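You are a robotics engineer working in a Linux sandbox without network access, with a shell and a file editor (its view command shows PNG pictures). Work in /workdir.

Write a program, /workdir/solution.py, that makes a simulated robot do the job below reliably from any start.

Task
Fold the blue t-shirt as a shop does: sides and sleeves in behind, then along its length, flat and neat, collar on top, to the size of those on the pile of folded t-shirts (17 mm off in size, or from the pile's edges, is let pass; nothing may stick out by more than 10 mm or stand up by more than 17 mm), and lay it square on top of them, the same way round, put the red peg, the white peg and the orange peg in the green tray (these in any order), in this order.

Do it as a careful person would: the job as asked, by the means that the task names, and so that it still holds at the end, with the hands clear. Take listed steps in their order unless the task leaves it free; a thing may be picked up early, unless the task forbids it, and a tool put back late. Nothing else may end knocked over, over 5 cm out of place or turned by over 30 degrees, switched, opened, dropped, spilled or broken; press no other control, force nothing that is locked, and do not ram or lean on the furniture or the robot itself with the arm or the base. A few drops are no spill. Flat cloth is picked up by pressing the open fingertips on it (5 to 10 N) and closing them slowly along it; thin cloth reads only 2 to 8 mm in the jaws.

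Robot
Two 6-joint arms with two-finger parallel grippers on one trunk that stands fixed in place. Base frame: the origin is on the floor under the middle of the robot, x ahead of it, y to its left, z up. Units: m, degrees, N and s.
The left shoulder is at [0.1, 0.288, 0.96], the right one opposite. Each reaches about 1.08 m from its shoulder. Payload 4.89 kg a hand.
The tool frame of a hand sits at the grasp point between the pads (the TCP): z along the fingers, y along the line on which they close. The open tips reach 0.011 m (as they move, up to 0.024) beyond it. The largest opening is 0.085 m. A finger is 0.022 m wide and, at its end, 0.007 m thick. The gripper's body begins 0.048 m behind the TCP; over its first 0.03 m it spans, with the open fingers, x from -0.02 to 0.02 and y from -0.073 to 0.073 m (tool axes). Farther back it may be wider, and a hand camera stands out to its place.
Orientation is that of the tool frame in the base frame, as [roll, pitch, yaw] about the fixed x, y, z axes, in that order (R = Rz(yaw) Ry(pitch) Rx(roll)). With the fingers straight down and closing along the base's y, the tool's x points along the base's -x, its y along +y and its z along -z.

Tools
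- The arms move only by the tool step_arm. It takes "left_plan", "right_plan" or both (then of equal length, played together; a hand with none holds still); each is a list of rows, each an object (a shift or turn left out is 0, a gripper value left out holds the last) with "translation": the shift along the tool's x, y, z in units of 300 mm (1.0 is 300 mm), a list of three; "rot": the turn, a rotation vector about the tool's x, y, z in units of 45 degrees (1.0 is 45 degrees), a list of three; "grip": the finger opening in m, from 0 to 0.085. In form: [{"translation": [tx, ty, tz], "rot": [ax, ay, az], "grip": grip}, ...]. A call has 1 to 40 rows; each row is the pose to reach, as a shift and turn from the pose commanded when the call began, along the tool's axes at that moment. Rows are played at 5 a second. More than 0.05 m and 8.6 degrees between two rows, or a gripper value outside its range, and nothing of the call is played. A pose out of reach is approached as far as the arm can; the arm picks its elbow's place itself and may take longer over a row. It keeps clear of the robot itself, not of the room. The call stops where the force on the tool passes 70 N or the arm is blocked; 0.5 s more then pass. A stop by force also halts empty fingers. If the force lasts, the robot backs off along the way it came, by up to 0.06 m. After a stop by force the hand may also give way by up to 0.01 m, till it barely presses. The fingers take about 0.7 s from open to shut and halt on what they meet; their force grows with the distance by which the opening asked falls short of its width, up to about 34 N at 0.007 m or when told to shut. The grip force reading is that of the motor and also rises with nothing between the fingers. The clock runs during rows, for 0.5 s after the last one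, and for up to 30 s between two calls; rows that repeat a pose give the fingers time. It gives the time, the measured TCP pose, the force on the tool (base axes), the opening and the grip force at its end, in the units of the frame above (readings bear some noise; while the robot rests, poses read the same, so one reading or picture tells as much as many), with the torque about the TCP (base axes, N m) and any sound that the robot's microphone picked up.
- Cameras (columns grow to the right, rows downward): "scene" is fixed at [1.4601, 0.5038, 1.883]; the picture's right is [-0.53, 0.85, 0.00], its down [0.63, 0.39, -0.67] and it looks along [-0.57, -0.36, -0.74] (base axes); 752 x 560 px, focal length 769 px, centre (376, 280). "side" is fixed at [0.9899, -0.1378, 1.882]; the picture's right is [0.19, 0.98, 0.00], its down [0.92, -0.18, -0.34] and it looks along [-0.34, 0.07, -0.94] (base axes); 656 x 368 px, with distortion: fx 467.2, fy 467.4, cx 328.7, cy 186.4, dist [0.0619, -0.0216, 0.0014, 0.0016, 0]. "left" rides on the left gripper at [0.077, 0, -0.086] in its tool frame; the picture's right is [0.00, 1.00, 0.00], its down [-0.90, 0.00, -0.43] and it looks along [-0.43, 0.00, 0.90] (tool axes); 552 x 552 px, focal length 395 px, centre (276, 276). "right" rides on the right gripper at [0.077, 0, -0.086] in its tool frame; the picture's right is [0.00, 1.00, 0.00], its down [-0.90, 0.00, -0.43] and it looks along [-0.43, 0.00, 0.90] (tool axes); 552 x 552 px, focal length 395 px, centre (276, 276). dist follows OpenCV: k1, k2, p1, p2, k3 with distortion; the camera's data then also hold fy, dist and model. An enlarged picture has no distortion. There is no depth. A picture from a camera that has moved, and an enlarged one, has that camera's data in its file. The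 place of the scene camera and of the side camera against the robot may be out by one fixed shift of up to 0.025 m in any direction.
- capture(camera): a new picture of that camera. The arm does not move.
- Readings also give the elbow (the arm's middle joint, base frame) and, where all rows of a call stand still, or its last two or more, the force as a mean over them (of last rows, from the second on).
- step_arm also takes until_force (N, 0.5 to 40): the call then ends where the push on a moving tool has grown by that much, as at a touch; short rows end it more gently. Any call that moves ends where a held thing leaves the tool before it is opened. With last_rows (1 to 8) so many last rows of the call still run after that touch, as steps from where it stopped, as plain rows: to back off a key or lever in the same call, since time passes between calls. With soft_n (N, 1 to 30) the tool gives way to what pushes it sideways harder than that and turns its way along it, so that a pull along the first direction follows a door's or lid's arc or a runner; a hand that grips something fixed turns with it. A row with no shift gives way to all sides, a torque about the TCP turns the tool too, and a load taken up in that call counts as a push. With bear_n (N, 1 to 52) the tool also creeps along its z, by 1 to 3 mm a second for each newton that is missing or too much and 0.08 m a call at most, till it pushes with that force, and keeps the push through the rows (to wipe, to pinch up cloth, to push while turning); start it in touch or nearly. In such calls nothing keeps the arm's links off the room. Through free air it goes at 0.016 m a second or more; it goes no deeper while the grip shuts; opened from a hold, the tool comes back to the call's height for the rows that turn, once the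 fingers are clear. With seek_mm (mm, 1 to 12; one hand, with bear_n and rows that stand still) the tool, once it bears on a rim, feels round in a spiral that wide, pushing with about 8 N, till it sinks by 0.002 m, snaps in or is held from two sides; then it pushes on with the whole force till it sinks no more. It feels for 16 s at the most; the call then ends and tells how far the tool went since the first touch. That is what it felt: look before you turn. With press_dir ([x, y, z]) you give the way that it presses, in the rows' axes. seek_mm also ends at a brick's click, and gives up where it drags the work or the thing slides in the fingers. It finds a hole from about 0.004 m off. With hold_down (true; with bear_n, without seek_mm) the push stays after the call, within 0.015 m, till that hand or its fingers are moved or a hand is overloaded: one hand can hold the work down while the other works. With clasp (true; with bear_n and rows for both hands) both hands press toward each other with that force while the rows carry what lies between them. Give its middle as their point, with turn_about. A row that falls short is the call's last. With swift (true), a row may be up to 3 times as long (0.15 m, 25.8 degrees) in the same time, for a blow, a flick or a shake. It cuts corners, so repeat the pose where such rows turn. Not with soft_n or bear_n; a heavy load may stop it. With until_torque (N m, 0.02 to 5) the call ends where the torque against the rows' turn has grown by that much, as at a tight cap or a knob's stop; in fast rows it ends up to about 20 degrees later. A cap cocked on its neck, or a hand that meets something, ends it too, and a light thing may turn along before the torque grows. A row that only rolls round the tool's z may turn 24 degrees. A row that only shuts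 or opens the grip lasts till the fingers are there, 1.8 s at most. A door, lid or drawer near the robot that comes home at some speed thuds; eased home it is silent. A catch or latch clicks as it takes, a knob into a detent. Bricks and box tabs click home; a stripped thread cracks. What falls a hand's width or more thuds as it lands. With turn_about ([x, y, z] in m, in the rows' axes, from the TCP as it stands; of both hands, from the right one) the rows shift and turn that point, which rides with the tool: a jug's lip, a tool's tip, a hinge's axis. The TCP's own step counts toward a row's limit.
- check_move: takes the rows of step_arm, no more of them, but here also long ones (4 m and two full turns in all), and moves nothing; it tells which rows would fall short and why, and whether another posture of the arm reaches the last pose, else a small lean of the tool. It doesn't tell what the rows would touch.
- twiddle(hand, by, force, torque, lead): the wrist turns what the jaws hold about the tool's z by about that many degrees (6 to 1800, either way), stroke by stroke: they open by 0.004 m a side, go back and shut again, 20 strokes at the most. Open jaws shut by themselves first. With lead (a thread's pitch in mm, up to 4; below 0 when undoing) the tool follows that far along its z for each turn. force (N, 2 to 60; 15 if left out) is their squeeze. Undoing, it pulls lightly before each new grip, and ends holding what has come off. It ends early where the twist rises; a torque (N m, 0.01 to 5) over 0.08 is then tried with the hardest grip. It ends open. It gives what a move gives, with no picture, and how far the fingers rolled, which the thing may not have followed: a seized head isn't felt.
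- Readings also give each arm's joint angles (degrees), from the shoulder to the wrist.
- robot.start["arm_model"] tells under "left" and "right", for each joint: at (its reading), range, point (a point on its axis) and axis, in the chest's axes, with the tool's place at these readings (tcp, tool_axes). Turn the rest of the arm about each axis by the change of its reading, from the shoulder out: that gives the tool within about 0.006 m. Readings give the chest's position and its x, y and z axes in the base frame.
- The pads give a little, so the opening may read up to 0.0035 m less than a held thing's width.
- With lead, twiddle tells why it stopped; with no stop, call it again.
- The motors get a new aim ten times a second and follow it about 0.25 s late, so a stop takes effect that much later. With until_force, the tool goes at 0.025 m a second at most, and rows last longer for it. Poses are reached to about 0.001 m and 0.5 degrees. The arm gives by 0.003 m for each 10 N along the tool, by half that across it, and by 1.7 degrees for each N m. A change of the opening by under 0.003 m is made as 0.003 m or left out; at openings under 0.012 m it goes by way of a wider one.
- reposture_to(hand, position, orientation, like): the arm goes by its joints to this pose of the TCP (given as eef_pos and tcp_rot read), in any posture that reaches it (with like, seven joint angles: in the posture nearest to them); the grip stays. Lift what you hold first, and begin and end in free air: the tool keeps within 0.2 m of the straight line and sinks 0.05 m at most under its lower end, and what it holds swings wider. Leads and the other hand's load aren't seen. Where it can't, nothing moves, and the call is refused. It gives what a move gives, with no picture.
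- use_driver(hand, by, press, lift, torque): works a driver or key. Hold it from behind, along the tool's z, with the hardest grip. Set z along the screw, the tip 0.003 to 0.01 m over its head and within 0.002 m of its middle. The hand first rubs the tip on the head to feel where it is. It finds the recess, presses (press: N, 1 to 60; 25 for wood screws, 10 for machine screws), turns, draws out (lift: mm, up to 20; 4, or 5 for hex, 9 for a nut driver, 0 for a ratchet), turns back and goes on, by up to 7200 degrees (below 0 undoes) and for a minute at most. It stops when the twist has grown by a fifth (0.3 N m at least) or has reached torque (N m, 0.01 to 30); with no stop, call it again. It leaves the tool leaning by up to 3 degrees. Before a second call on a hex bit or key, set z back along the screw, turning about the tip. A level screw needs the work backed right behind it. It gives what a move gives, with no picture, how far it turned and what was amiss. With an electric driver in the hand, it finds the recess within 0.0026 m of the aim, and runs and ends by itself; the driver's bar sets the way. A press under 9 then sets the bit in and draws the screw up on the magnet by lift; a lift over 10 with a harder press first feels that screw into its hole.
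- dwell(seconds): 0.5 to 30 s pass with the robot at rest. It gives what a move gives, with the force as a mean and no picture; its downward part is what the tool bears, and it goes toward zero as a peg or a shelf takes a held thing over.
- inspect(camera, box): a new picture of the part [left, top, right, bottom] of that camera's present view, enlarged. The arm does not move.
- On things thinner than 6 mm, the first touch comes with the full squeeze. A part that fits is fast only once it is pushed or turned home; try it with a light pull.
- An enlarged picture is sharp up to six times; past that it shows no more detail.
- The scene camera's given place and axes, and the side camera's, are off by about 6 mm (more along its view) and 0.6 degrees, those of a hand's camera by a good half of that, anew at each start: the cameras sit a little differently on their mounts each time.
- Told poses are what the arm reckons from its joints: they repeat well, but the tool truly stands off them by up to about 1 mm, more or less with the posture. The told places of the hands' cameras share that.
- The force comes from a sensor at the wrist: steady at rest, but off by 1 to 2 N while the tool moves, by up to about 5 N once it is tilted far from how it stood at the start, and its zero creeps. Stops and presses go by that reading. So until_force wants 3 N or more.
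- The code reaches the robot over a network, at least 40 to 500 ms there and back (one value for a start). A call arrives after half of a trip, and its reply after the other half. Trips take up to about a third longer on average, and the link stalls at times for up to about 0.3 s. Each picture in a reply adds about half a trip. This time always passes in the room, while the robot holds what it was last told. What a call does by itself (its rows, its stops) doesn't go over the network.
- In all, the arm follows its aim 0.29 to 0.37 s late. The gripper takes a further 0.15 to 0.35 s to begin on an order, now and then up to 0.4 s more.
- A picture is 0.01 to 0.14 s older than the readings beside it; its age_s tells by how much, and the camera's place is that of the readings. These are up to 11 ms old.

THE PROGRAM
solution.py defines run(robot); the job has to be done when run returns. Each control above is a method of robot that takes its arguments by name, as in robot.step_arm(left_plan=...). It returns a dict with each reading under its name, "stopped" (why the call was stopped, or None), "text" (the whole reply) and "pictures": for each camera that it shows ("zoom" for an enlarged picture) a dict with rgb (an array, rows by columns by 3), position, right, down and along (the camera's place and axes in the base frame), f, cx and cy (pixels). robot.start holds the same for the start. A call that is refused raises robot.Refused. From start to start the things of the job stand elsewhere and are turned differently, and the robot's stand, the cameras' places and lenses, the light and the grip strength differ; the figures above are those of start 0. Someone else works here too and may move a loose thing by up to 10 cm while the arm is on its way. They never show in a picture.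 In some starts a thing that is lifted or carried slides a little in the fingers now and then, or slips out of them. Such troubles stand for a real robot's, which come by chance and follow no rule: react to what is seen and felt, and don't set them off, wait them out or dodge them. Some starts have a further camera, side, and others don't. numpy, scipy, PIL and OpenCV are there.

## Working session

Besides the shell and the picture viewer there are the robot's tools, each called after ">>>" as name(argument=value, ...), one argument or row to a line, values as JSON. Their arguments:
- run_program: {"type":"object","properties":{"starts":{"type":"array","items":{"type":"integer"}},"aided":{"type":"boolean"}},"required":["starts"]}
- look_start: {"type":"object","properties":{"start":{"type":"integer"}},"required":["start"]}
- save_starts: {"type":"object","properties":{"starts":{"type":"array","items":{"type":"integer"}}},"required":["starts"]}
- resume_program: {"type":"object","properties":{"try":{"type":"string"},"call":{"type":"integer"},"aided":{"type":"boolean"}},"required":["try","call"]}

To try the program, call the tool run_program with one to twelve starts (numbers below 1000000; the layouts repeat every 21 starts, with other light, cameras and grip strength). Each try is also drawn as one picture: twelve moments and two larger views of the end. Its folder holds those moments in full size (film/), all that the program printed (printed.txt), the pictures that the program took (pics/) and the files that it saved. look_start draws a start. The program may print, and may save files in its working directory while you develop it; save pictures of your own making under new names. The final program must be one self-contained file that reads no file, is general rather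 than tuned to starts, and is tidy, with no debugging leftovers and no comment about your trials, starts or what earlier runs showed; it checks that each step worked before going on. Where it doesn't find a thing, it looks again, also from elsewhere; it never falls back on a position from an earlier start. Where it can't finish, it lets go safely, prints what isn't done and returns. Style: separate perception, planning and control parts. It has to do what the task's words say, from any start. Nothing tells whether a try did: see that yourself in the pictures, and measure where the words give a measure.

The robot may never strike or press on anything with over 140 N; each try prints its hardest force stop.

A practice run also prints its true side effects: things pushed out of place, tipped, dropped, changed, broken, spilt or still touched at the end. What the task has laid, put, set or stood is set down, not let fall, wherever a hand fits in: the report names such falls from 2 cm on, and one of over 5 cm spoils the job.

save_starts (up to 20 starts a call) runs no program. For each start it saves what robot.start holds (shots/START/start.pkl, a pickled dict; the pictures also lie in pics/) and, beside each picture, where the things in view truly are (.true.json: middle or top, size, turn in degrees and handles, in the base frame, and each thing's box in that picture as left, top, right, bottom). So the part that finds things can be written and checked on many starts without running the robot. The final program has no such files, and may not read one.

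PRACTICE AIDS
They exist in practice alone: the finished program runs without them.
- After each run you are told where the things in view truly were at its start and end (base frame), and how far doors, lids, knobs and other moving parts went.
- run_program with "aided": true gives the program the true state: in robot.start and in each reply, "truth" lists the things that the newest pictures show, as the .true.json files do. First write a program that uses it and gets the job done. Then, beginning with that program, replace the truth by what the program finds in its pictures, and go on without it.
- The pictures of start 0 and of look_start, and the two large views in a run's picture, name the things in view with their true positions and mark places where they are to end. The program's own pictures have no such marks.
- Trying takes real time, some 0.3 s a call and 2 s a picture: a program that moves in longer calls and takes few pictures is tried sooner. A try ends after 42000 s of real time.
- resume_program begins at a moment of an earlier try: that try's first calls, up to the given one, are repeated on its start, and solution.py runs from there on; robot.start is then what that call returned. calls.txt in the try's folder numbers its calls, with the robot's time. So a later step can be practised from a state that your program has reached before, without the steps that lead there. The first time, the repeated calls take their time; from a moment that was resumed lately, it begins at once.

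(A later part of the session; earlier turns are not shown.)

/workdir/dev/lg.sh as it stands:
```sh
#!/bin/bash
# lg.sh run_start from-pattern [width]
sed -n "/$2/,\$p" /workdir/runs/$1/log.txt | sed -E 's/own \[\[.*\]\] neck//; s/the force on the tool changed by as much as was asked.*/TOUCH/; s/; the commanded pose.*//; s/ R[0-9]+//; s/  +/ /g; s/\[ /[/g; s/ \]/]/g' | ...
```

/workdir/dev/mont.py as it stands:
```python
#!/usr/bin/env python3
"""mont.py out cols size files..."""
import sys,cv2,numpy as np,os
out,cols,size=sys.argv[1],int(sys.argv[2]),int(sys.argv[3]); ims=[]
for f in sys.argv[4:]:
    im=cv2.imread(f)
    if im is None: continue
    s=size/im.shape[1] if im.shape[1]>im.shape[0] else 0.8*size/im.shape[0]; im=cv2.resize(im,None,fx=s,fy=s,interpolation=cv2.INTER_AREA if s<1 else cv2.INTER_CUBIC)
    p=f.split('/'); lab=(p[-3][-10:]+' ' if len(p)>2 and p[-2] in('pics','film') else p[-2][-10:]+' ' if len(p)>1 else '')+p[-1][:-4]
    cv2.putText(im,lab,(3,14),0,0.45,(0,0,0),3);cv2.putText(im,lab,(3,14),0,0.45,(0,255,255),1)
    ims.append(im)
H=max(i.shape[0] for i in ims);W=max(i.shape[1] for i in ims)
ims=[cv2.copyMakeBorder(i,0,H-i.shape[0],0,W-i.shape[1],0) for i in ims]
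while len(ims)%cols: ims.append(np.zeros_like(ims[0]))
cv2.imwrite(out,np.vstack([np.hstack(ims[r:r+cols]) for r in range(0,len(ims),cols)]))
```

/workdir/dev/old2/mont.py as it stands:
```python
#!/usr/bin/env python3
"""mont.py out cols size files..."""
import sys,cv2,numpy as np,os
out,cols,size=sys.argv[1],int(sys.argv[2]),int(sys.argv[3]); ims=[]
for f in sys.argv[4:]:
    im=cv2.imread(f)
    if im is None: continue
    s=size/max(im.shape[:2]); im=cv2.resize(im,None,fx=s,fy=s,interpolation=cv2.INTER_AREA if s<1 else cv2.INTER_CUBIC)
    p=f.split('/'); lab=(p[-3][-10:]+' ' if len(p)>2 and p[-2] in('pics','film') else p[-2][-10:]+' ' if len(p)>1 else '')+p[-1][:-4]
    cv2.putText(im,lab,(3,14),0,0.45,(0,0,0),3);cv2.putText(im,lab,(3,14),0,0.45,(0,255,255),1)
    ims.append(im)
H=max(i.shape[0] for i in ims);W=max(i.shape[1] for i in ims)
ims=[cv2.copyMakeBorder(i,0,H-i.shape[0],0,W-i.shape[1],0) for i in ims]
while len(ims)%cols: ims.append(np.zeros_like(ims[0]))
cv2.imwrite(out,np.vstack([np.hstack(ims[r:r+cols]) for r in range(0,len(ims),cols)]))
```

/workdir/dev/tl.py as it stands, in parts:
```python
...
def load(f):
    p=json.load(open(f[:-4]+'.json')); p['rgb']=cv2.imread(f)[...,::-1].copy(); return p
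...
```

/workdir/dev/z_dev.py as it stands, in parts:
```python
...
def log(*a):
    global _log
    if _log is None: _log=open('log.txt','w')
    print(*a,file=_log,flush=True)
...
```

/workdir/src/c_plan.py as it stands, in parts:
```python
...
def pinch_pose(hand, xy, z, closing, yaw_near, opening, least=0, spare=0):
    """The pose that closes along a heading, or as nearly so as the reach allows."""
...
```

View /workdir/tmp/a.png

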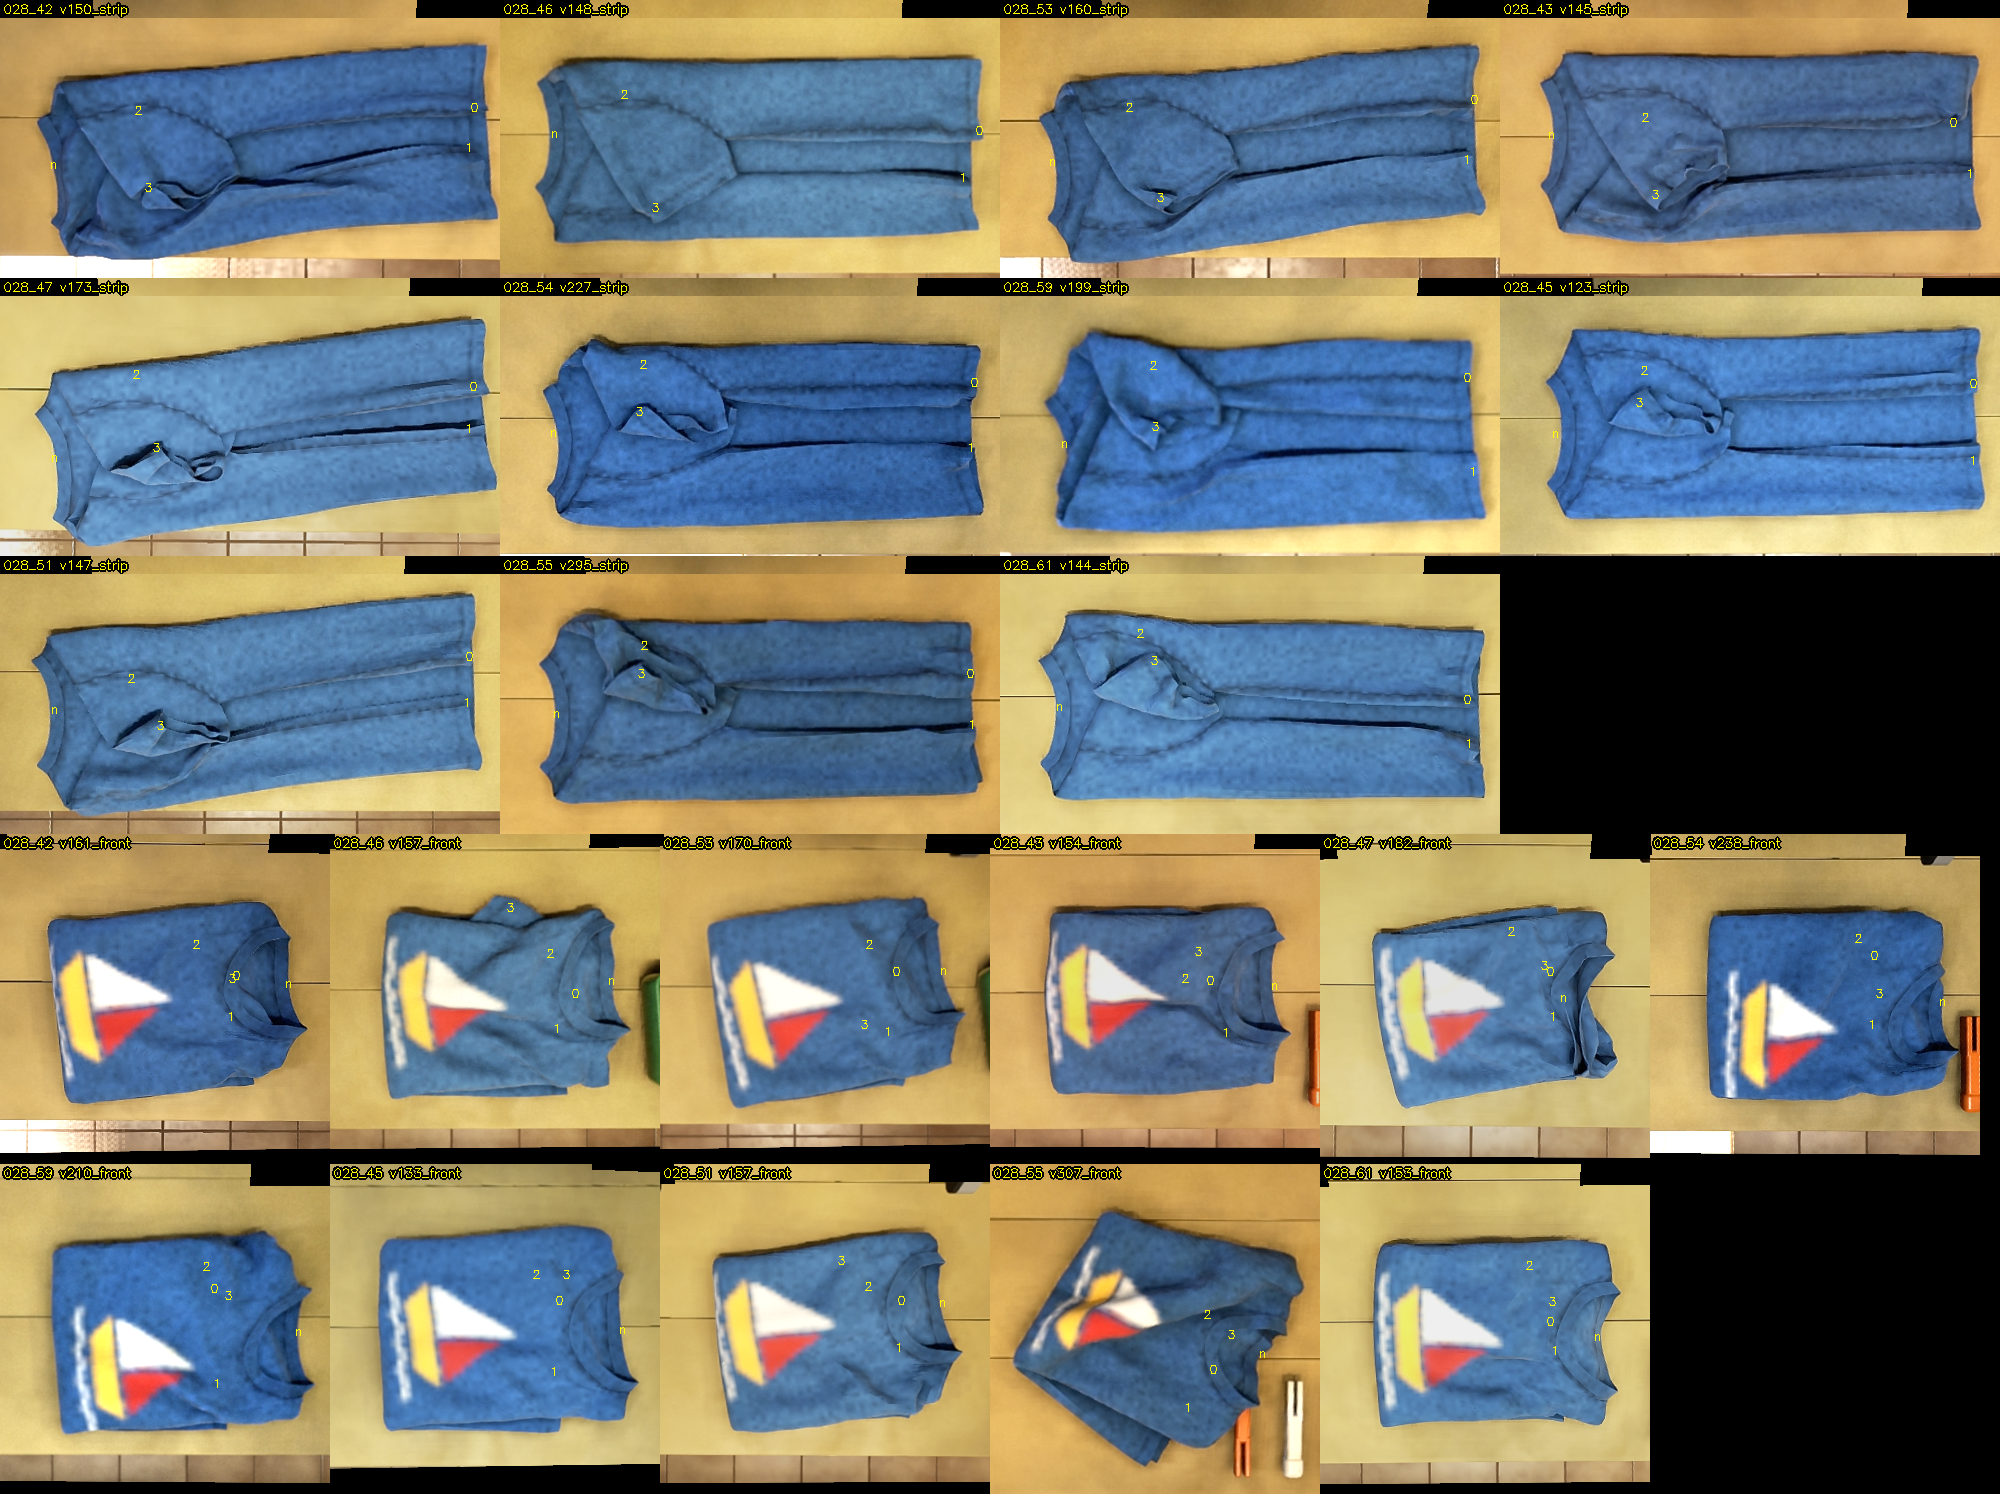

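```bash
cd /workdir && dev/lg.sh 028_start55 "^#295 " 210 | head -16; echo; dev/lg.sh 028_start45 "^#123 " 210 | head -14; echo; dev/lg.sh 028_start54 "^#303 " 150 | grep -vE "^#[0-9]+ t[0-9]+\+[0-9.]+ [0-9]+r *$" | head -70
```

```text
#295 PIC right strip [0.704, 0.103, 0.742] top 0.784
 folded [0.707 -0.101] 270.3 [0.176 0.428] sides [0.094 0.088 0.086 0.087 0.087 0.087 0.085] [-0.092 -0.089 -0.089 -0.088 -0.087 -0.086 -0.085] [-0.213 -0.215] [0.209 0.219]
#296 t565+2.5 7r | l [0.64 0.07 0.808] [1 24 0] F[0.9 0. 0.7] w0.0448 | r [0.774 0.072 0.803] [0 0 0] F[0.2 -0.4 0.2] w0.0451 
#297 t569+3.8 3r | l [0.64 0.07 0.751] [1 24 0] F[0.6 -0.1 1.3] w0.0448 | r [0.775 0.072 0.748] [0 0 0] F[0.1 0. 2.3] w0.0451 
#298 t570+0.9 1r | l [0.64 0.07 0.748] [1 24 0] F[0. 0.5 5.] w0.0451 | r [0.775 0.072 0.746] [0 0 0] F[-1.2 -0.5 8.9] w0.0456 
#299 t571+0.9 1r | l [0.64 0.07 0.748] [1 24 0] F[-0.1 0.4 6.] w0.0451 
#300 t574+3.1 1r | l [0.641 0.069 0.75] [0 24 0] F[0.6 -0.8 9.6] w0.0045 | r [0.775 0.07 0.748] [0 1 0] F[0.2 -3.3 13.3] w0.0024 
#301 t580+5.8 21r | l [0.643 -0.284 0.77] [1 27 21] F[0.4 0. 1.5] w0.004 | r [0.776 -0.281 0.769] [0 0 35] F[-0.9 -0.7 0.3] w0.0019 
#302 t582+2.0 3r | l [0.642 -0.283 0.773] [1 27 21] F[0.1 -0.1 0.4] w0.0253 | r [0.776 -0.281 0.773] [0 0 35] F[-0.3 -0.4 0.] w0.0248 
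#303 t584+2.6 9r | l [0.641 -0.364 0.798] [0 28 3] F[0.7 -0.8 0.6] w0.0253 | r [0.776 -0.362 0.795] [0 0 11] F[-0.1 -0.8 -0.7] w0.0248 
#304 t588+4.0 11r | r [0.761 -0.196 0.993] [0 -12 0] F[0.4 -1. 0.8] w0.0851 
#305 PIC right front [0.723, -0.412, 0.744] top 0.793
#306 t591+2.4 3r | r [0.767 -0.314 1.137] [0 -8 1] F[0.5 -0.9 0.2] w0.0851 
#307 PIC right front [0.723, -0.412, 0.744] top 0.793
 folded [0.739 -0.307] 429.8 [0.209 0.216] sides [0.091 0.123 0.121 0.115 0.107 0.1 0.093] [-0.115 -0.109 -0.106 -0.1 -0.096 -0.095 -0.093] [-0.104 -0.113] [0.119 0.095]
TROUBLE the t-shirt is not folded to size

#123 PIC left strip [0.755, 0.285, 0.742] top 0.772
 folded [0.763 0.074] 270.8 [0.178 0.425] sides [0.096 0.09 0.085 0.085 0.088 0.09 0.09] [-0.09 -0.09 -0.091 -0.09 -0.089 -0.089 -0.087] [-0.212 -0.213] [0.21 0.214]
#124 t256+3.5 10r | l [0.832 0.245 0.803] [1 0 0] F[-0.1 -0.3 -0.1] w0.0452 | r [0.695 0.244 0.807] [1 24 0] F[0.9 -0.2 -0.5] w0.0445 
#125 t260+3.1 3r | l [0.832 0.245 0.747] [1 0 0] F[0.4 -0.4 1.] w0.0452 | r [0.695 0.244 0.751] [1 24 0] F[0.9 -0.3 -0.4] w0.0449 
#126 t261+1.1 1r | l [0.832 0.245 0.745] [1 0 0] F[-0.1 0.3 5.4] w0.0456 | r [0.695 0.244 0.749] [1 24 0] F[0.5 -0.7 3.8] w0.0449 
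#127 t262+1.1 1r | r [0.695 0.244 0.749] [1 24 0] F[0.2 -1.3 5.5] w0.0449 
#128 t268+5.9 1r | l [0.832 0.245 0.747] [1 0 0] F[-0.3 -1.6 8.8] w0.0044 | r [0.696 0.245 0.751] [0 24 0] F[0.7 -1. 8.6] w0.0081 
#129 t273+5.1 21r | l [0.837 -0.108 0.77] [1 16 14] F[0.4 -0.8 1.5] w0.004 | r [0.7 -0.109 0.771] [0 40 35] F[0.8 -1.2 0.8] w0.0072 
#130 t274+1.5 3r | l [0.837 -0.107 0.772] [1 16 14] F[0.8 -0.6 1.1] w0.0252 | r [0.7 -0.109 0.773] [0 40 35] F[0.4 -0.5 -0.3] w0.0252 
#131 t277+2.6 9r | l [0.837 -0.188 0.795] [1 20 0] F[1.9 0.5 0.3] w0.0252 | r [0.698 -0.19 0.801] [1 40 11] F[1.1 -0.6 -1.3] w0.0252 
#132 t281+3.9 10r | r [0.788 -0.038 0.999] [0 -5 4] F[-0.4 0.1 0.2] w0.0852 
#133 PIC right front [0.765, -0.181, 0.742] top 0.776
 folded [0.763 -0.063] 453.3 [0.189 0.236] sides [0.091 0.099 0.099 0.096 0.094 0.093 0.091] [-0.097 -0.097 -0.095 -0.094 -0.093 -0.093 -0.093] [-0.122 -0.115] [0.12 0.116]
#134 t284+3.3 5r | r [0.763 -0.062 0.784] [-61 0 0] F[0.2 -0.3 -0.2] w0.0852 

#303 PIC right the_pile
 found pile [0.885 -0.613] 181.7
#305 t668+2.4 7r | l [0.989 0.233 1.075] [-1 25 -8] F[-1.1 0. 0.2] w0.0849 
#306 PIC left the_basket
 found basket [1.125 0.192] 0
#307 t671+2.4 3r | l [1.029 0.308 0.843] [0 16 0] F[-0.2 0.3 0.7] w0.0499 
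#308 t674+3.0 3r | l [1.029 0.307 0.792] [0 16 0] F[-0.3 0.3 1.1] w0.0499 
#309 t676+2.3 1r | l [1.029 0.307 0.792] [0 16 0] F[-0.6 1.2 1.2] w0.006 
#310 t682+6.2 26r | l [0.76 -0.122 0.792] [52 10 13] F[0.1 0.8 0.8] w0.006 
#311 t684+1.8 1r | l [0.761 -0.123 0.793] [52 10 13] F[0. 0.2 0.8] w0.04 
#312 t686+1.6 3r | l [0.76 -0.123 0.853] [52 10 13] F[0. -0.2 0.] w0.04 
#313 t688+2.7 4r | l [0.838 -0.039 1.093] [-1 12 -15] F[-0.8 -0.6 0.6] w0.0851 
#314 PIC left the_basket
 found basket [0.921 -0.108] 52
#316 t694+1.9 4r | r [0.73 -0.745 0.93] [0 -12 0] F[0.8 0.5 -0.5] w0.0851 
#317 PIC right the_tray
 found tray [0.678 -0.743] -90.0
#318 t697+3.1 3r | r [0.701 -0.497 0.912] [0 -12 0] F[0.6 0.7 -0.2] w0.0851 
#319 PIC right the_red_peg
 found red peg [0.647 -0.495] 0.0
#320 t700+3.5 2r | r [0.647 -0.496 0.78] [0 0 0] F[1. -0.2 0.7] w0.04 
#321 t703+2.3 2r | r [0.647 -0.495 0.746] [0 0 0] F[0.5 0.1 0.2] w0.04 
#322 t709+6.0 1r | r [0.647 -0.495 0.745] [0 0 0] F[0.5 0.1 0.5] w0.0147 
#323 t711+2.7 13r | r [0.684 -0.662 0.792] [-60 0 0] F[0.7 -0.1 0.3] w0.0108 stopped in row 10 (right hand): the held thing left the tool
#324 t713+1.8 1r | r [0.684 -0.662 0.792] [-60 0 0] F[0.7 -0.2 0.2] w0.0248 
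#325 t715+1.6 3r | r [0.684 -0.662 0.842] [-60 0 0] F[1.1 0.1 -0.2] w0.0248 
#326 t717+2.4 4r | r [0.731 -0.743 0.932] [0 -12 0] F[0.5 0.1 0.2] w0.0849 
#327 PIC right the_tray
 found tray [0.677 -0.742] -90.0
#328 t719+1.9 1r | r [0.738 -0.661 0.913] [0 -12 0] F[0.6 0.4 -0.1] w0.0849 
#329 PIC right the_red_peg
 found red peg [0.637 -0.648] -10.2
#330 t721+2.1 3r | r [0.636 -0.648 0.781] [-10 0 0] F[0.6 -0.1 0.2] w0.04 
#331 t723+1.6 2r | r [0.637 -0.648 0.777] [-10 0 0] F[0.2 0.7 3.2] w0.04 stopped in row 1 (right hand): TOUCH
#332 t724+1.2 1r | r [0.637 -0.648 0.777] [-10 0 0] F[0. 1.1 3.] w0.04 
#333 t726+1.5 3r | r [0.636 -0.648 0.827] [-10 0 0] F[1. 0. -0.2] w0.04 
#334 t728+2.3 3r | r [0.731 -0.742 0.932] [0 -12 0] F[0.9 0.3 0.3] w0.0851 
#335 PIC right the_tray
 found tray [0.678 -0.742] -90.0
#336 t731+2.8 2r | r [0.69 -0.648 0.912] [0 -12 0] F[0.7 0.1 -0.4] w0.0851 
#337 PIC right the_red_peg
 found red peg [0.637 -0.648] -10.2
#338 t733+2.8 3r | r [0.637 -0.648 0.781] [-10 0 0] F[0.7 -0.1 0.] w0.0405 
#339 t735+1.6 2r | r [0.637 -0.649 0.777] [-10 0 0] F[0.1 0.7 3.1] w0.0405 stopped in row 1 (right hand): TOUCH
#340 t736+1.2 1r | r [0.637 -0.648 0.778] [-10 0 0] F[0.5 0.6 3.] w0.0405 
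#341 t738+1.6 3r | r [0.637 -0.648 0.827] [-10 0 0] F[0.6 0.2 -0.3] w0.0405 
#342 t740+2.2 3r | r [0.732 -0.743 0.931] [0 -12 0] F[0.7 0.4 -0.1] w0.0851 
#343 PIC right the_tray
 found tray [0.678 -0.743] -90.0
#344 t742+2.0 2r | r [0.691 -0.649 0.912] [0 -12 0] F[1. 0.6 0.6] w0.0851 
#345 PIC right the_red_peg
 found red peg [0.636 -0.648] -10.2
#346 t745+2.8 3r | r [0.636 -0.648 0.781] [-10 0 0] F[0.5 -0.1 0.3] w0.04 
#347 t746+1.6 2r | r [0.636 -0.648 0.778] [-10 0 0] F[1.3 0.6 2.] w0.04 stopped in row 1 (right hand): TOUCH
#348 t748+1.1 1r | r [0.636 -0.648 0.778] [-10 0 0] F[0.4 -0.1 3.] w0.04 
#349 t749+1.6 3r | r [0.636 -0.648 0.827] [-10 0 0] F[0.7 -0.5 -0.2] w0.04 
#350 t751+2.3 3r | r [0.731 -0.743 0.931] [0 -12 0] F[0.6 0.4 0.] w0.0851 
#351 PIC right the_tray
 found tray [0.679 -0.742] -90.0
#352 t753+1.9 2r | r [0.689 -0.649 0.912] [0 -12 0] F[0.7 0.2 0.1] w0.0851 
#353 PIC right the_red_peg
 found red peg [0.637 -0.647] -9.5
#354 t756+2.8 3r | r [0.636 -0.647 0.78] [-10 0 0] F[1.2 -0.3 -0.1] w0.04 
#355 t758+1.5 2r | r [0.637 -0.648 0.778] [-10 0 0] F[1.1 0.5 2.8] w0.0405 stopped in row 1 (right hand): TOUCH
#356 t759+1.2 1r | r [0.637 -0.648 0.778] [-10 0 0] F[1.8 0.6 2.5] w0.04 
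#357 t760+1.6 3r | r [0.637 -0.648 0.827] [-10 0 0] F[0.9 0.1 0.1] w0.04 
#358 t763+2.3 3r | r [0.732 -0.741 0.931] [0 -12 0] F[1.3 0.7 -0.1] w0.0851 
#359 PIC right the_tray
 found tray [0.678 -0.742] -90.0
#360 t765+1.9 2r | r [0.689 -0.647 0.912] [0 -12 0] F[0.8 0.5 0.2] w0.0851 
```

```bash
cd /workdir && cat > dev/t_moved.py <<'E'
"""t_moved.py glob name: when a thing moved"""
import json,sys,glob,numpy as np
for d in sorted(glob.glob(sys.argv[1])):
    last=None; out=[]
    for f in sorted(glob.glob(d+'/v*.json')):
        for t in json.load(open(f)).get('all') or []:
            if t['name']==sys.argv[2]:
                c=np.array(t['centre'][:2]+[t.get('yaw',0)/300])
                if last is not None and np.abs(c-last[0]).max()>0.003: out.append(f"{last[1]}->{f.split('/')[-1][:-5]} {np.round((c-last[0])*[1000,1000,300])}")
                last=(c,f.split('/')[-1][:-5])
    if out: print(d[5:],*out,sep=' | ')
E
python dev/t_moved.py "runs/028_*" "green tray"; dev/lg.sh 028_start53 "^#32 " 150 | head -5; python dev/mont.py tmp/a.png 4 500 runs/028_start53/v*the_pile.png runs/028_start46/v*the_pile.png; ls runs/028_start53/v*the_pile.png runs/028_start46/v*the_pile.png
```

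```text
028_start46 | v106_dhang->v133_sidehang [ 0. -2.  1.] | v133_sidehang->v157_front [  4. -16.   3.] | v245_the_tray->v256_the_tray [-5.  0.  0.]
028_start47 | v272_the_white_peg->v281_the_tray [-5.  0.  0.]
028_start51 | v270_the_tray->v281_the_tray [-3.  0.  0.]
028_start53 | v116_dhang->v144_sidehang [ 1. -6.  1.] | v144_sidehang->v170_front [ 10. -26.   6.]
028_start54 | v402_the_white_peg->v411_the_tray [-3.  0.  0.]
#32 t58+3.3 1r | l [0.937 0.532 0.8] [7 22 3] F[0.4 1.2 1.5] w0.0047 
#33 t60+1.8 4r | l [0.937 0.532 0.9] [7 22 3] F[0.1 1.2 0.7] w0.0047 
#34 t62+2.1 6r | l [0.896 0.533 1.22] [8 58 8] F[-0.1 1.9 2.4] w0.0047 
#35 t66+3.5 13r | l [0.766 0.059 1.248] [-27 55 -28] F[-0.2 2.4 3.7] w0.0043 
#36 t68+2.6 8r | r [0.726 -0.104 0.949] [76 14 54] F[-1.2 0. 0.5] w0.085 
runs/028_start46/v013_the_pile.png
runs/028_start46/v040_the_pile.png
runs/028_start46/v046_the_pile.png
runs/028_start46/v183_the_pile.png
runs/028_start46/v189_the_pile.png
runs/028_start46/v195_the_pile.png
runs/028_start46/v218_the_pile.png
runs/028_start46/v225_the_pile.png
runs/028_start53/v013_the_pile.png
runs/028_start53/v019_the_pile.png
runs/028_start53/v025_the_pile.png
runs/028_start53/v190_the_pile.png
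runs/028_start53/v196_the_pile.png
runs/028_start53/v219_the_pile.png
runs/028_start53/v226_the_pile.png
```

```bash
cd /workdir && cat > dev/t_grips.py <<'E'
import re,sys,glob
for d in sorted(glob.glob(sys.argv[1])):
    L=open(d+'/log.txt').read().split('\n'); out=[]
    for tag in('one','strip','packet'):
        k=[i for i,l in enumerate(L) if re.match(rf'#\d+ PIC \w+ {tag}',l)]
        if not k: continue
        ws=[]
        for l in L[k[-1]+1:]:
            if 'PIC' in l or 'ZOOM' in l: break
            w=[float(x) for x in re.findall(r' w([\d.]+)',l)]
            if w and max(w)<0.015: ws.append('/'.join(f'{1000*x:.1f}' for x in w))
        out.append(f'{tag}: '+' '.join(ws))
    print(d[5:],*out,sep=' | ')
E
python dev/t_grips.py "runs/028_*"; dev/lg.sh 028_start53 "^#137 " 190 | head -45
```

```text
028_start42 | one: 3.2/5.6 3.2/3.2 | strip: 4.8/4.0 4.5/3.5 | packet: 6.1/8.0 6.1/6.4
028_start43 | one: 2.9/4.9 2.9/4.3 | strip: 6.1/7.2 4.9/6.1 | packet: 7.2/7.2 6.1/6.4
028_start45 | one: 2.9/2.9 2.9/2.9 | strip: 4.4/8.1 4.0/7.2 | packet: 6.0/7.2 5.2/6.8
028_start46 | one: 7.7/2.9 4.5/2.9 | strip: 4.5/6.4 4.0/4.0 | packet: 6.4/7.2 6.1/6.4
028_start47 | one: 2.8/3.6 2.4/3.6 | strip: 4.8/4.4 4.4/4.0 | packet: 7.6/7.6 7.2/6.8
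028_start51 | one: 4.3/3.6 4.3/3.1 | strip: 5.3/6.7 4.8/6.0 | packet: 7.7/7.9 6.7/6.7
028_start53 | one: 3.1/2.7 3.1/2.7 | strip: 5.9/6.2 4.7/3.9 | packet: 6.6/6.2 5.9/5.9
028_start54 | one: 4.4/3.2 3.9/3.2 | strip: 6.0/3.9 4.4/3.7 | packet: 7.6/10.3 6.4/7.6
028_start55 | one: 2.9/2.9 2.9/2.4 | strip: 4.5/2.4 4.0/1.9
028_start56
028_start59 | one: 4.4/3.6 2.7/3.6 | strip: 3.6/4.8 3.2/4.8 | packet: 6.5/8.0 5.6/6.8
028_start61 | one: 7.3/3.3 6.4/3.3 | strip: 4.0/4.4 3.5/4.4 | packet: 6.8/6.8 6.4/6.4
#137 PIC left state [0.77, 0.312, 0.742] top 0.77
 fit [0.78 0.33] -91.1 1 0.69
 side 0.001 98 0.364
#138 t292+4.5 9r | l [0.872 0.287 0.803] [89 0 0] F[-0.1 0.2 0.2] w0.0398 | r [0.859 -0.076 0.803] [-91 0 0] F[-0.6 0.8 0.] w0.0406 
#139 t296+4.1 3r | l [0.873 0.288 0.747] [89 0 0] F[0.5 -0.5 0.4] w0.0398 | r [0.858 -0.075 0.747] [-91 0 0] F[-0.6 0.4 0.3] w0.0406 
#140 t297+1.2 1r | l [0.873 0.288 0.745] [89 0 0] F[-0.2 0. 4.8] w0.0398 | r [0.858 -0.075 0.745] [-91 0 0] F[-1.3 -0.1 4.9] w0.0406 
#141 t303+5.9 1r | l [0.873 0.288 0.746] [89 0 0] F[-0.1 1.1 6.5] w0.0031 | r [0.859 -0.074 0.746] [-91 1 0] F[-0.9 0.7 8.] w0.0039 
#142 t307+3.5 8r | l [0.827 0.26 1.126] [90 30 0] F[0.4 0.6 1.3] w0.0031 | r [0.827 -0.092 1.13] [-90 30 0] F[-1. 0.6 -0.2] w0.0039 
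#143 t309+2.3 11r | l [0.827 0.282 1.125] [90 30 0] F[0.5 -1.2 1.1] w0.0031 | r [0.826 -0.114 1.13] [-90 30 0] F[-0.5 2.3 0.3] w0.0039 stopped in row 8 (left hand): TOUCH
 span 0.39603886314114695
#144 PIC scene sidehang [0.833, 0.303, 1.033] top 1.14
#145 t311+2.5 6r | l [1.022 0.279 1.101] [90 30 0] F[-0.2 0. 1.3] w0.0031 | r [1.022 -0.112 1.101] [-90 38 5] F[-1.3 2.2 -0.1] w0.0039 
#146 t315+4.0 15r | l [0.671 0.28 0.757] [90 38 0] F[0.8 -0.3 2.1] w0.0031 | r [0.674 -0.112 0.756] [-90 38 0] F[-0.7 1.4 0.5] w0.0039 
#147 t317+1.5 3r | l [0.672 0.279 0.761] [90 38 0] F[0.5 1.2 1.4] w0.0281 | r [0.673 -0.113 0.76] [-90 38 0] F[-1.1 0.3 0.3] w0.0281 
#148 t318+1.2 1r | l [0.641 0.279 0.792] [90 38 0] F[0.7 1.3 1.7] w0.0281 | r [0.643 -0.113 0.789] [-90 39 0] F[-1. -0.3 -0.4] w0.0281 
#149 t321+2.5 7r | l [0.79 0.123 1.145] [-1 1 -6] F[-0.3 0. -0.1] w0.085 
#150 PIC left one [0.751, 0.298, 0.742] top 0.76
 fit [0.735 0.295] 271.0 1 0.91
 near [-0.085 -0.086 -0.086 -0.085 -0.084] corner [0.157 0.427]
 cuff [0.213 0.128]
#151 t324+3.8 8r | l [0.951 0.172 0.805] [91 0 -8] F[0.2 0.2 -0.1] w0.0351 | r [0.889 -0.108 0.803] [-89 0 0] F[-0.8 0.7 0.1] w0.0347 
#152 t328+3.1 3r | l [0.95 0.172 0.749] [91 0 -8] F[-0.1 0.1 0.7] w0.0347 | r [0.89 -0.108 0.748] [-89 0 0] F[-0.4 0.3 -0.1] w0.0347 
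#153 t329+1.1 1r | l [0.951 0.172 0.747] [91 0 -8] F[0.5 0.3 3.9] w0.0351 | r [0.89 -0.108 0.745] [-89 0 0] F[-1. 0.2 4.8] w0.0347 
#154 t330+1.2 1r | l [0.951 0.172 0.746] [91 0 -8] F[-0.2 0.3 5.4] w0.0351 
#155 t332+2.7 1r | l [0.951 0.172 0.747] [91 0 -8] F[-0.5 0.5 6.6] w0.0031 | r [0.89 -0.108 0.746] [-89 0 0] F[-2.1 0.8 7.2] w0.0027 
#156 t336+3.7 13r | l [0.737 0.185 0.757] [91 40 1] F[0.7 1.3 2.7] w0.0031 | r [0.813 -0.108 0.757] [-89 40 1] F[-0.2 0.4 0.7] w0.0027 
#157 t338+1.5 3r | l [0.737 0.185 0.76] [91 40 1] F[0.3 1.4 2.] w0.0254 | r [0.813 -0.108 0.76] [-89 40 1] F[-1.1 -0.1 0.3] w0.025 
#158 t340+2.8 9r | l [0.667 0.184 0.785] [91 12 0] F[0.1 0.7 0.2] w0.0254 | r [0.743 -0.11 0.784] [-89 12 0] F[-1.1 0.1 0.5] w0.025 
#159 t343+2.8 8r | l [0.762 0.1 1.07] [-1 -7 -3] F[-0.6 0.1 -0.2] w0.085 
#160 PIC left strip [0.725, 0.295, 0.742] top 0.78
 folded [0.733 0.082] 276.8 [0.172 0.431] sides [0.09 0.09 0.085 0.084 0.087 0.084 0.082] [-0.089 -0.09 -0.088 -0.087 -0.083 -0.082 -0.084] [-0.214 -0.217] [0.221 0.21]
#161 t347+3.6 10r | l [0.778 0.263 0.8] [7 0 0] F[0.3 0.2 0.5] w0.0452 | r [0.647 0.248 0.804] [7 24 3] F[-1.8 0.1 0.8] w0.0449 
#162 t350+3.2 3r | l [0.778 0.262 0.746] [7 0 0] F[-0.3 0.6 5.] w0.0452 | r [0.647 0.247 0.749] [7 24 3] F[-1.5 1. 3.3] w0.0449 
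#163 t351+1.1 1r | l [0.779 0.261 0.745] [7 0 0] F[-1.7 -1.1 12.5] w0.046 | r [0.647 0.247 0.749] [7 24 3] F[-1.7 0.5 9.9] w0.0452 
#164 t353+1.9 1r | l [0.778 0.261 0.745] [7 0 0] F[-0.5 -1.1 10.5] w0.0456 
#165 t359+5.9 1r | l [0.779 0.262 0.748] [6 0 0] F[0.2 -1.1 15.8] w0.0059 | r [0.648 0.248 0.751] [7 24 3] F[-0.6 0.6 12.3] w0.0062 
#166 t364+5.1 21r | l [0.819 -0.089 0.767] [7 11 17] F[-0.3 1.1 0.8] w0.0047 | r [0.689 -0.104 0.768] [7 35 37] F[-0.1 0.5 1.] w0.0039 
#167 t366+1.7 3r | l [0.819 -0.089 0.77] [7 11 17] F[0.4 0.5 -0.3] w0.025 | r [0.689 -0.104 0.77] [7 35 38] F[-0.9 0.3 1.] w0.025 
#168 t369+2.8 9r | l [0.828 -0.168 0.792] [7 16 2] F[0.3 0.7 0.8] w0.025 | r [0.696 -0.184 0.797] [7 38 15] F[-0.5 0.7 0.8] w0.025 
#169 t372+3.1 10r | r [0.776 -0.025 0.994] [0 -7 3] F[-1.2 0.3 -1.2] w0.085 
#170 PIC right front [0.784, -0.157, 0.744] top 0.782
 folded [0.755 -0.047] 458.4 [0.18 0.224] sides [0.085 0.091 0.09 0.09 0.091 0.09 0.091] [-0.088 -0.089 -0.089 -0.091 -0.091 -0.091 -0.09] [-0.116 -0.109] [0.112 0.111]
#171 t375+3.4 9r | l [0.755 -0.048 0.783] [-120 0 0] F[0.3 0.7 0.3] w0.085 
#172 t378+2.9 4r | l [0.756 -0.048 0.742] [-120 0 0] F[-0.5 0.5 2.1] w0.085 stopped in row 4 (left hand): TOUCH
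#173 t386+7.9 35r | l [0.757 0.241 0.74] [52 0 0] F[0.7 -1.3 3.6] w0.0862 
```

```bash
cd /workdir && cat > tmp/r.py <<'E'
exec(open('/workdir/dev/tl.py').read())
def log(*a): print('     ',*a)
for x in (0.62,0.65,0.69,0.72):
    for y in (0.3,0.33,0.36,0.39,0.42):
        try:
            q=pinch_pose('right',np.array([x,y]),0.741,270,0,0.045,24,20); print(x,y,q[3:])
        except Trouble: print(x,y,'no')
E
python tmp/r.py; dev/lg.sh 028_start46 "^#148 " 190 | head -12; cat dev/fake3.py | head -80
```

```text
0.62 0.3 [ 0. 24.  0.]
0.62 0.33 [ 0. 24.  0.]
0.62 0.36 [ 0. 24.  0.]
0.62 0.39 [ 0. 34.  0.]
         pinch off right 10 [0.62 0.42] 24
0.62 0.42 [10.    39.392  6.946]
0.65 0.3 [ 0. 24.  0.]
0.65 0.33 [ 0. 24.  0.]
0.65 0.36 [ 0. 26.  0.]
         pinch off right 5 [0.65 0.39] 24
0.65 0.39 [ 5.    37.855  3.312]
         pinch off right 15 [0.65 0.42] 24
0.65 0.42 [15.    44.433 11.906]
0.69 0.3 [ 0. 24.  0.]
0.69 0.33 [ 0. 26.  0.]
0.69 0.36 [ 0. 42.  0.]
         pinch off right 15 [0.69 0.39] 24
0.69 0.39 [15.    38.637 10.353]
         pinch off right 30 [0.69 0.42] 24
0.69 0.42 [30.    38.105 22.   ]
0.72 0.3 [ 0. 24.  0.]
0.72 0.33 [ 0. 36.  0.]
         pinch off right 10 [0.72 0.36] 24
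0.72 0.36 [10.    39.392  6.946]
         pinch off right 25 [0.72 0.39] 24
0.72 0.39 [25.    38.065 17.75 ]
         pinch off right 45 [0.72 0.42] 24
0.72 0.42 [45.    32.527 32.527]
#148 PIC left strip [0.721, 0.348, 0.742] top 0.777
 folded [0.704 0.141] 271.0 [0.174 0.432] sides [0.088 0.088 0.087 0.086 0.086 0.087 0.086] [-0.088 -0.088 -0.087 -0.087 -0.088 -0.087 -0.084] [-0.215 -0.217] [0.219 0.213]
#149 t324+5.0 11r | l [0.766 0.317 0.803] [1 0 0] F[0.1 0.4 0.6] w0.0451 | r [0.639 0.314 0.806] [1 24 0] F[2.7 0.1 1.1] w0.0448 
#150 t327+3.2 3r | l [0.766 0.316 0.747] [1 0 0] F[0. 0.1 1.9] w0.0451 | r [0.639 0.314 0.75] [1 24 0] F[2.8 -0.1 2.5] w0.0448 
#151 t328+1.1 1r | l [0.766 0.316 0.746] [1 0 0] F[-0.8 0.1 7.5] w0.0456 | r [0.639 0.315 0.749] [1 24 0] F[2.3 0. 7.6] w0.0448 
#152 t334+6.0 1r | l [0.767 0.316 0.748] [1 0 0] F[0.1 0. 12.] w0.0045 | r [0.64 0.315 0.751] [1 24 0] F[4.4 0.5 10.9] w0.0064 
#153 t338+3.2 11r | l [0.773 -0.037 0.771] [1 3 31] F[-2. -0.4 0.2] w0.004 | r [0.645 -0.039 0.77] [1 27 35] F[4.4 0.9 3.] w0.004 
#154 t339+1.6 3r | l [0.773 -0.037 0.774] [1 3 31] F[-0.3 -0.7 -1.2] w0.0253 | r [0.645 -0.039 0.771] [1 27 35] F[3.8 1.3 1.3] w0.0253 
#155 t342+2.7 9r | l [0.775 -0.117 0.796] [1 3 9] F[-0.6 0. -0.5] w0.0253 | r [0.645 -0.12 0.798] [1 27 11] F[3.8 0.4 0.8] w0.0253 
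#156 t344+2.2 6r | l [0.76 0.046 0.995] [0 -12 0] F[-1. -0.7 1.] w0.0851 
#157 PIC left front [0.729, -0.1, 0.754] top 0.784
 folded [0.707 0.01] 451.7 [0.179 0.22] sides [0.083 0.091 0.092 0.091 0.089 0.088 0.089] [-0.082 -0.086 -0.1 -0.101 -0.084 -0.086 -0.09] [-0.11 -0.109] [0.113 0.109]
"""dry run of the whole chain with ideal perception: fake3.py "[layouts]" collar_side"""
exec(open('/workdir/dev/fake.py').read())
import glob,traceback,time
CS=int(sys.argv[2]) if len(sys.argv)>2 else 1
def truth(n): return json.load(open(glob.glob(f'/workdir/runs/01[45]_start{n}')[0]+'/all.json'))
ST={}
def fake_table(T):
    def init(s,arms):
        s.arms,s.z=arms,0.74; tx,ty=T['peg dish']['top'][:2]
        s.pile_home=s.basket_home=None; s.topped=False
        s.top=Box([tx+0.25,ty+0.3875],90,[0.7,1.325]); s.edge=tx-0.1
        yaw=lambda n:T[n].get('yaw',T[n].get('yaw_deg',0))
        s.tray=Box([tx,ty],90,TRAY_SIZE)
        s.pegs={c:Box(T[c+' peg']['centre'],yaw(c+' peg'),PEG_SIZE) for c in PEG_PLACES}
        s.basket=Box(T['wicker basket']['centre'],wrap(yaw('wicker basket'),180),BASKET_SIZE)
        s.pile=Box(T['folded red t-shirt']['centre'],(yaw('folded red t-shirt')+270)%360,PILE_SIZE)
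        print('  pile',s.pile.origin,s.pile.angle,'basket',s.basket.origin,s.basket.angle,'tray',tx,ty); ST.update(k=0,t=s)
    Table.__init__=init
    def locate(s,name,xy,finder,height,distance=0.42,hand=None):
        s.view(hand or s.free_hand(xy),xy,s.z+height,distance)
        return s.pile if 'pile' in name else s.basket if 'basket' in name else s.tray if name=='tray' else s.pegs[name.split()[0]]
    Table.locate=locate
def drawn(xy,poly,z=0.745,half=0.45):
    plan=Plan([],xy,z,half); plan.seen[:]=True; plan.rgb[:]=(160,120,70)
    cv2.fillPoly(plan.rgb,[np.round((np.array(poly)-plan.corner)/plan.step)[:,::-1].astype('i4')],(40,90,200)); return Cloth(plan,True)
def folded_half(w,l): return [(0,0.013),(0.052,0),(w/2,0.016),(w/2,l),(0,l)]
G['relief']=lambda v,b,z:(b.place([[0.05,0.05],[0,0],[0,0.01]]),np.array([0.05,0.02,0.02]))
def full(half): return [np.array(p) for p in half]+[np.array(p)*[-1,1] for p in half[::-1]]
def see(s,height=0.004,distance=0.58,hand=None):
    xy=s.xy; s.table.view(hand or nearer_hand(xy),xy,s.z+height,distance); t=s.arms.robot.tag; e=s.edge
    if t=='state': ST['k']+=1; t=['basket','d2','down','up'][min(ST['k'],4)-1]
    if t=='basket': return drawn(xy,xy+np.array([[.1,.1],[.1,-.1],[-.1,-.1],[-.1,.1]]))
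    if t=='d2':
        best=None
        for side in (1,-1):
            for ang in range(0,360):
                f=Frame((0,0),ang,side); a,b=f.place(Cut.CUFF_TOP*[-1,1]),f.place(Cut.HEM)
                if abs(a[0]-b[0])<0.01 and f.place(Cut.CUFF_TOP)[0]>a[0] and (a[1]-b[1])*CS>0: best=Frame(np.array([e+0.065,xy[1]])-(a+b)/2,ang,side)
        return drawn(xy,best.place([Cut.CUFF_TOP*[-1,1],Cut.SHOULDER*[-1,1],Cut.COLLAR*[-1,1]]+Cut.HALF[:7]+[(0,0.3)]))
    F=lambda x:Frame([e+x,s.sheet_y(CS)+0.21*CS],-90*CS,CS)
    if t in('up','down'):
        c=drawn(xy,F(0.18).place(Cut.HALF+[(-0.14,0.42),(-0.14,0.045),Cut.COLLAR*[-1,1]])); c.shows_print=lambda:t=='up'; return c
    if t=='one': return drawn(xy,F(0.125).place(Cut.HALF+[(-0.092,0.42),(-0.092,0.02),Cut.COLLAR*[-1,1]]))
    if t=='strip': return drawn(xy,F(0.125).place(full(folded_half(0.18,0.43))))
    ang=s.table.pile.angle if s.table.topped else 90*CS if t=='front' else 270
    return drawn(xy,Frame(np.array(xy)-0.111*unit(ang),ang).place(full(folded_half(0.184,0.222))))
Handling.see=see
G['lowest_point']=lambda v:(np.r_[ST['t'].edge+0.14,0.0,0.87],np.array([0.01,0.02]))
G['snap']=lambda *a:None
G['true']=lambda *a:None
_log0=G['log']
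def lg(*a):
    if any(k in str(a[0]) for k in('pinch off','stage','push','TROUBLE','NOT')): print(*a)
    _log0(*a)
G['log']=lg
_T=G['Trouble'].__init__
def ti(s,*a):
    print('   at',[f.name for f in traceback.extract_stack()[-6:-1]]); _T(s,*a)
G['Trouble'].__init__=ti
def capture(s,camera):
    s.n+=1; return {'pictures':{camera:s.r.start['pictures'][camera]}}
Spy.capture=capture
_step=Fake.step_arm
def step(s,**kw):
    st=_step(s,**kw)
    for h in HANDS:
        if h+'_plan' in kw and kw[h+'_plan'][-1].get('grip')==0.012: st[h+'_gripper_width']=0.015
    return st
Fake.step_arm=step
_pp=G['parking_spot']
def pp(*a):
    r=_pp(*a); print('   park',r.origin,end=''); return r
G['parking_spot']=pp
for n in eval(sys.argv[1]):
    print('layout',n); T=truth(n); fake_table(T); f=Fake(0); G['layout']=lambda a:n; G['_log']=None; t0=time.time()
    try: G['run'](f)
    except Exception: traceback.print_exc(limit=-3)
    print('  clock',round(f.state['clock']),'calls',f.n,'cpu',round(time.time()-t0))
```

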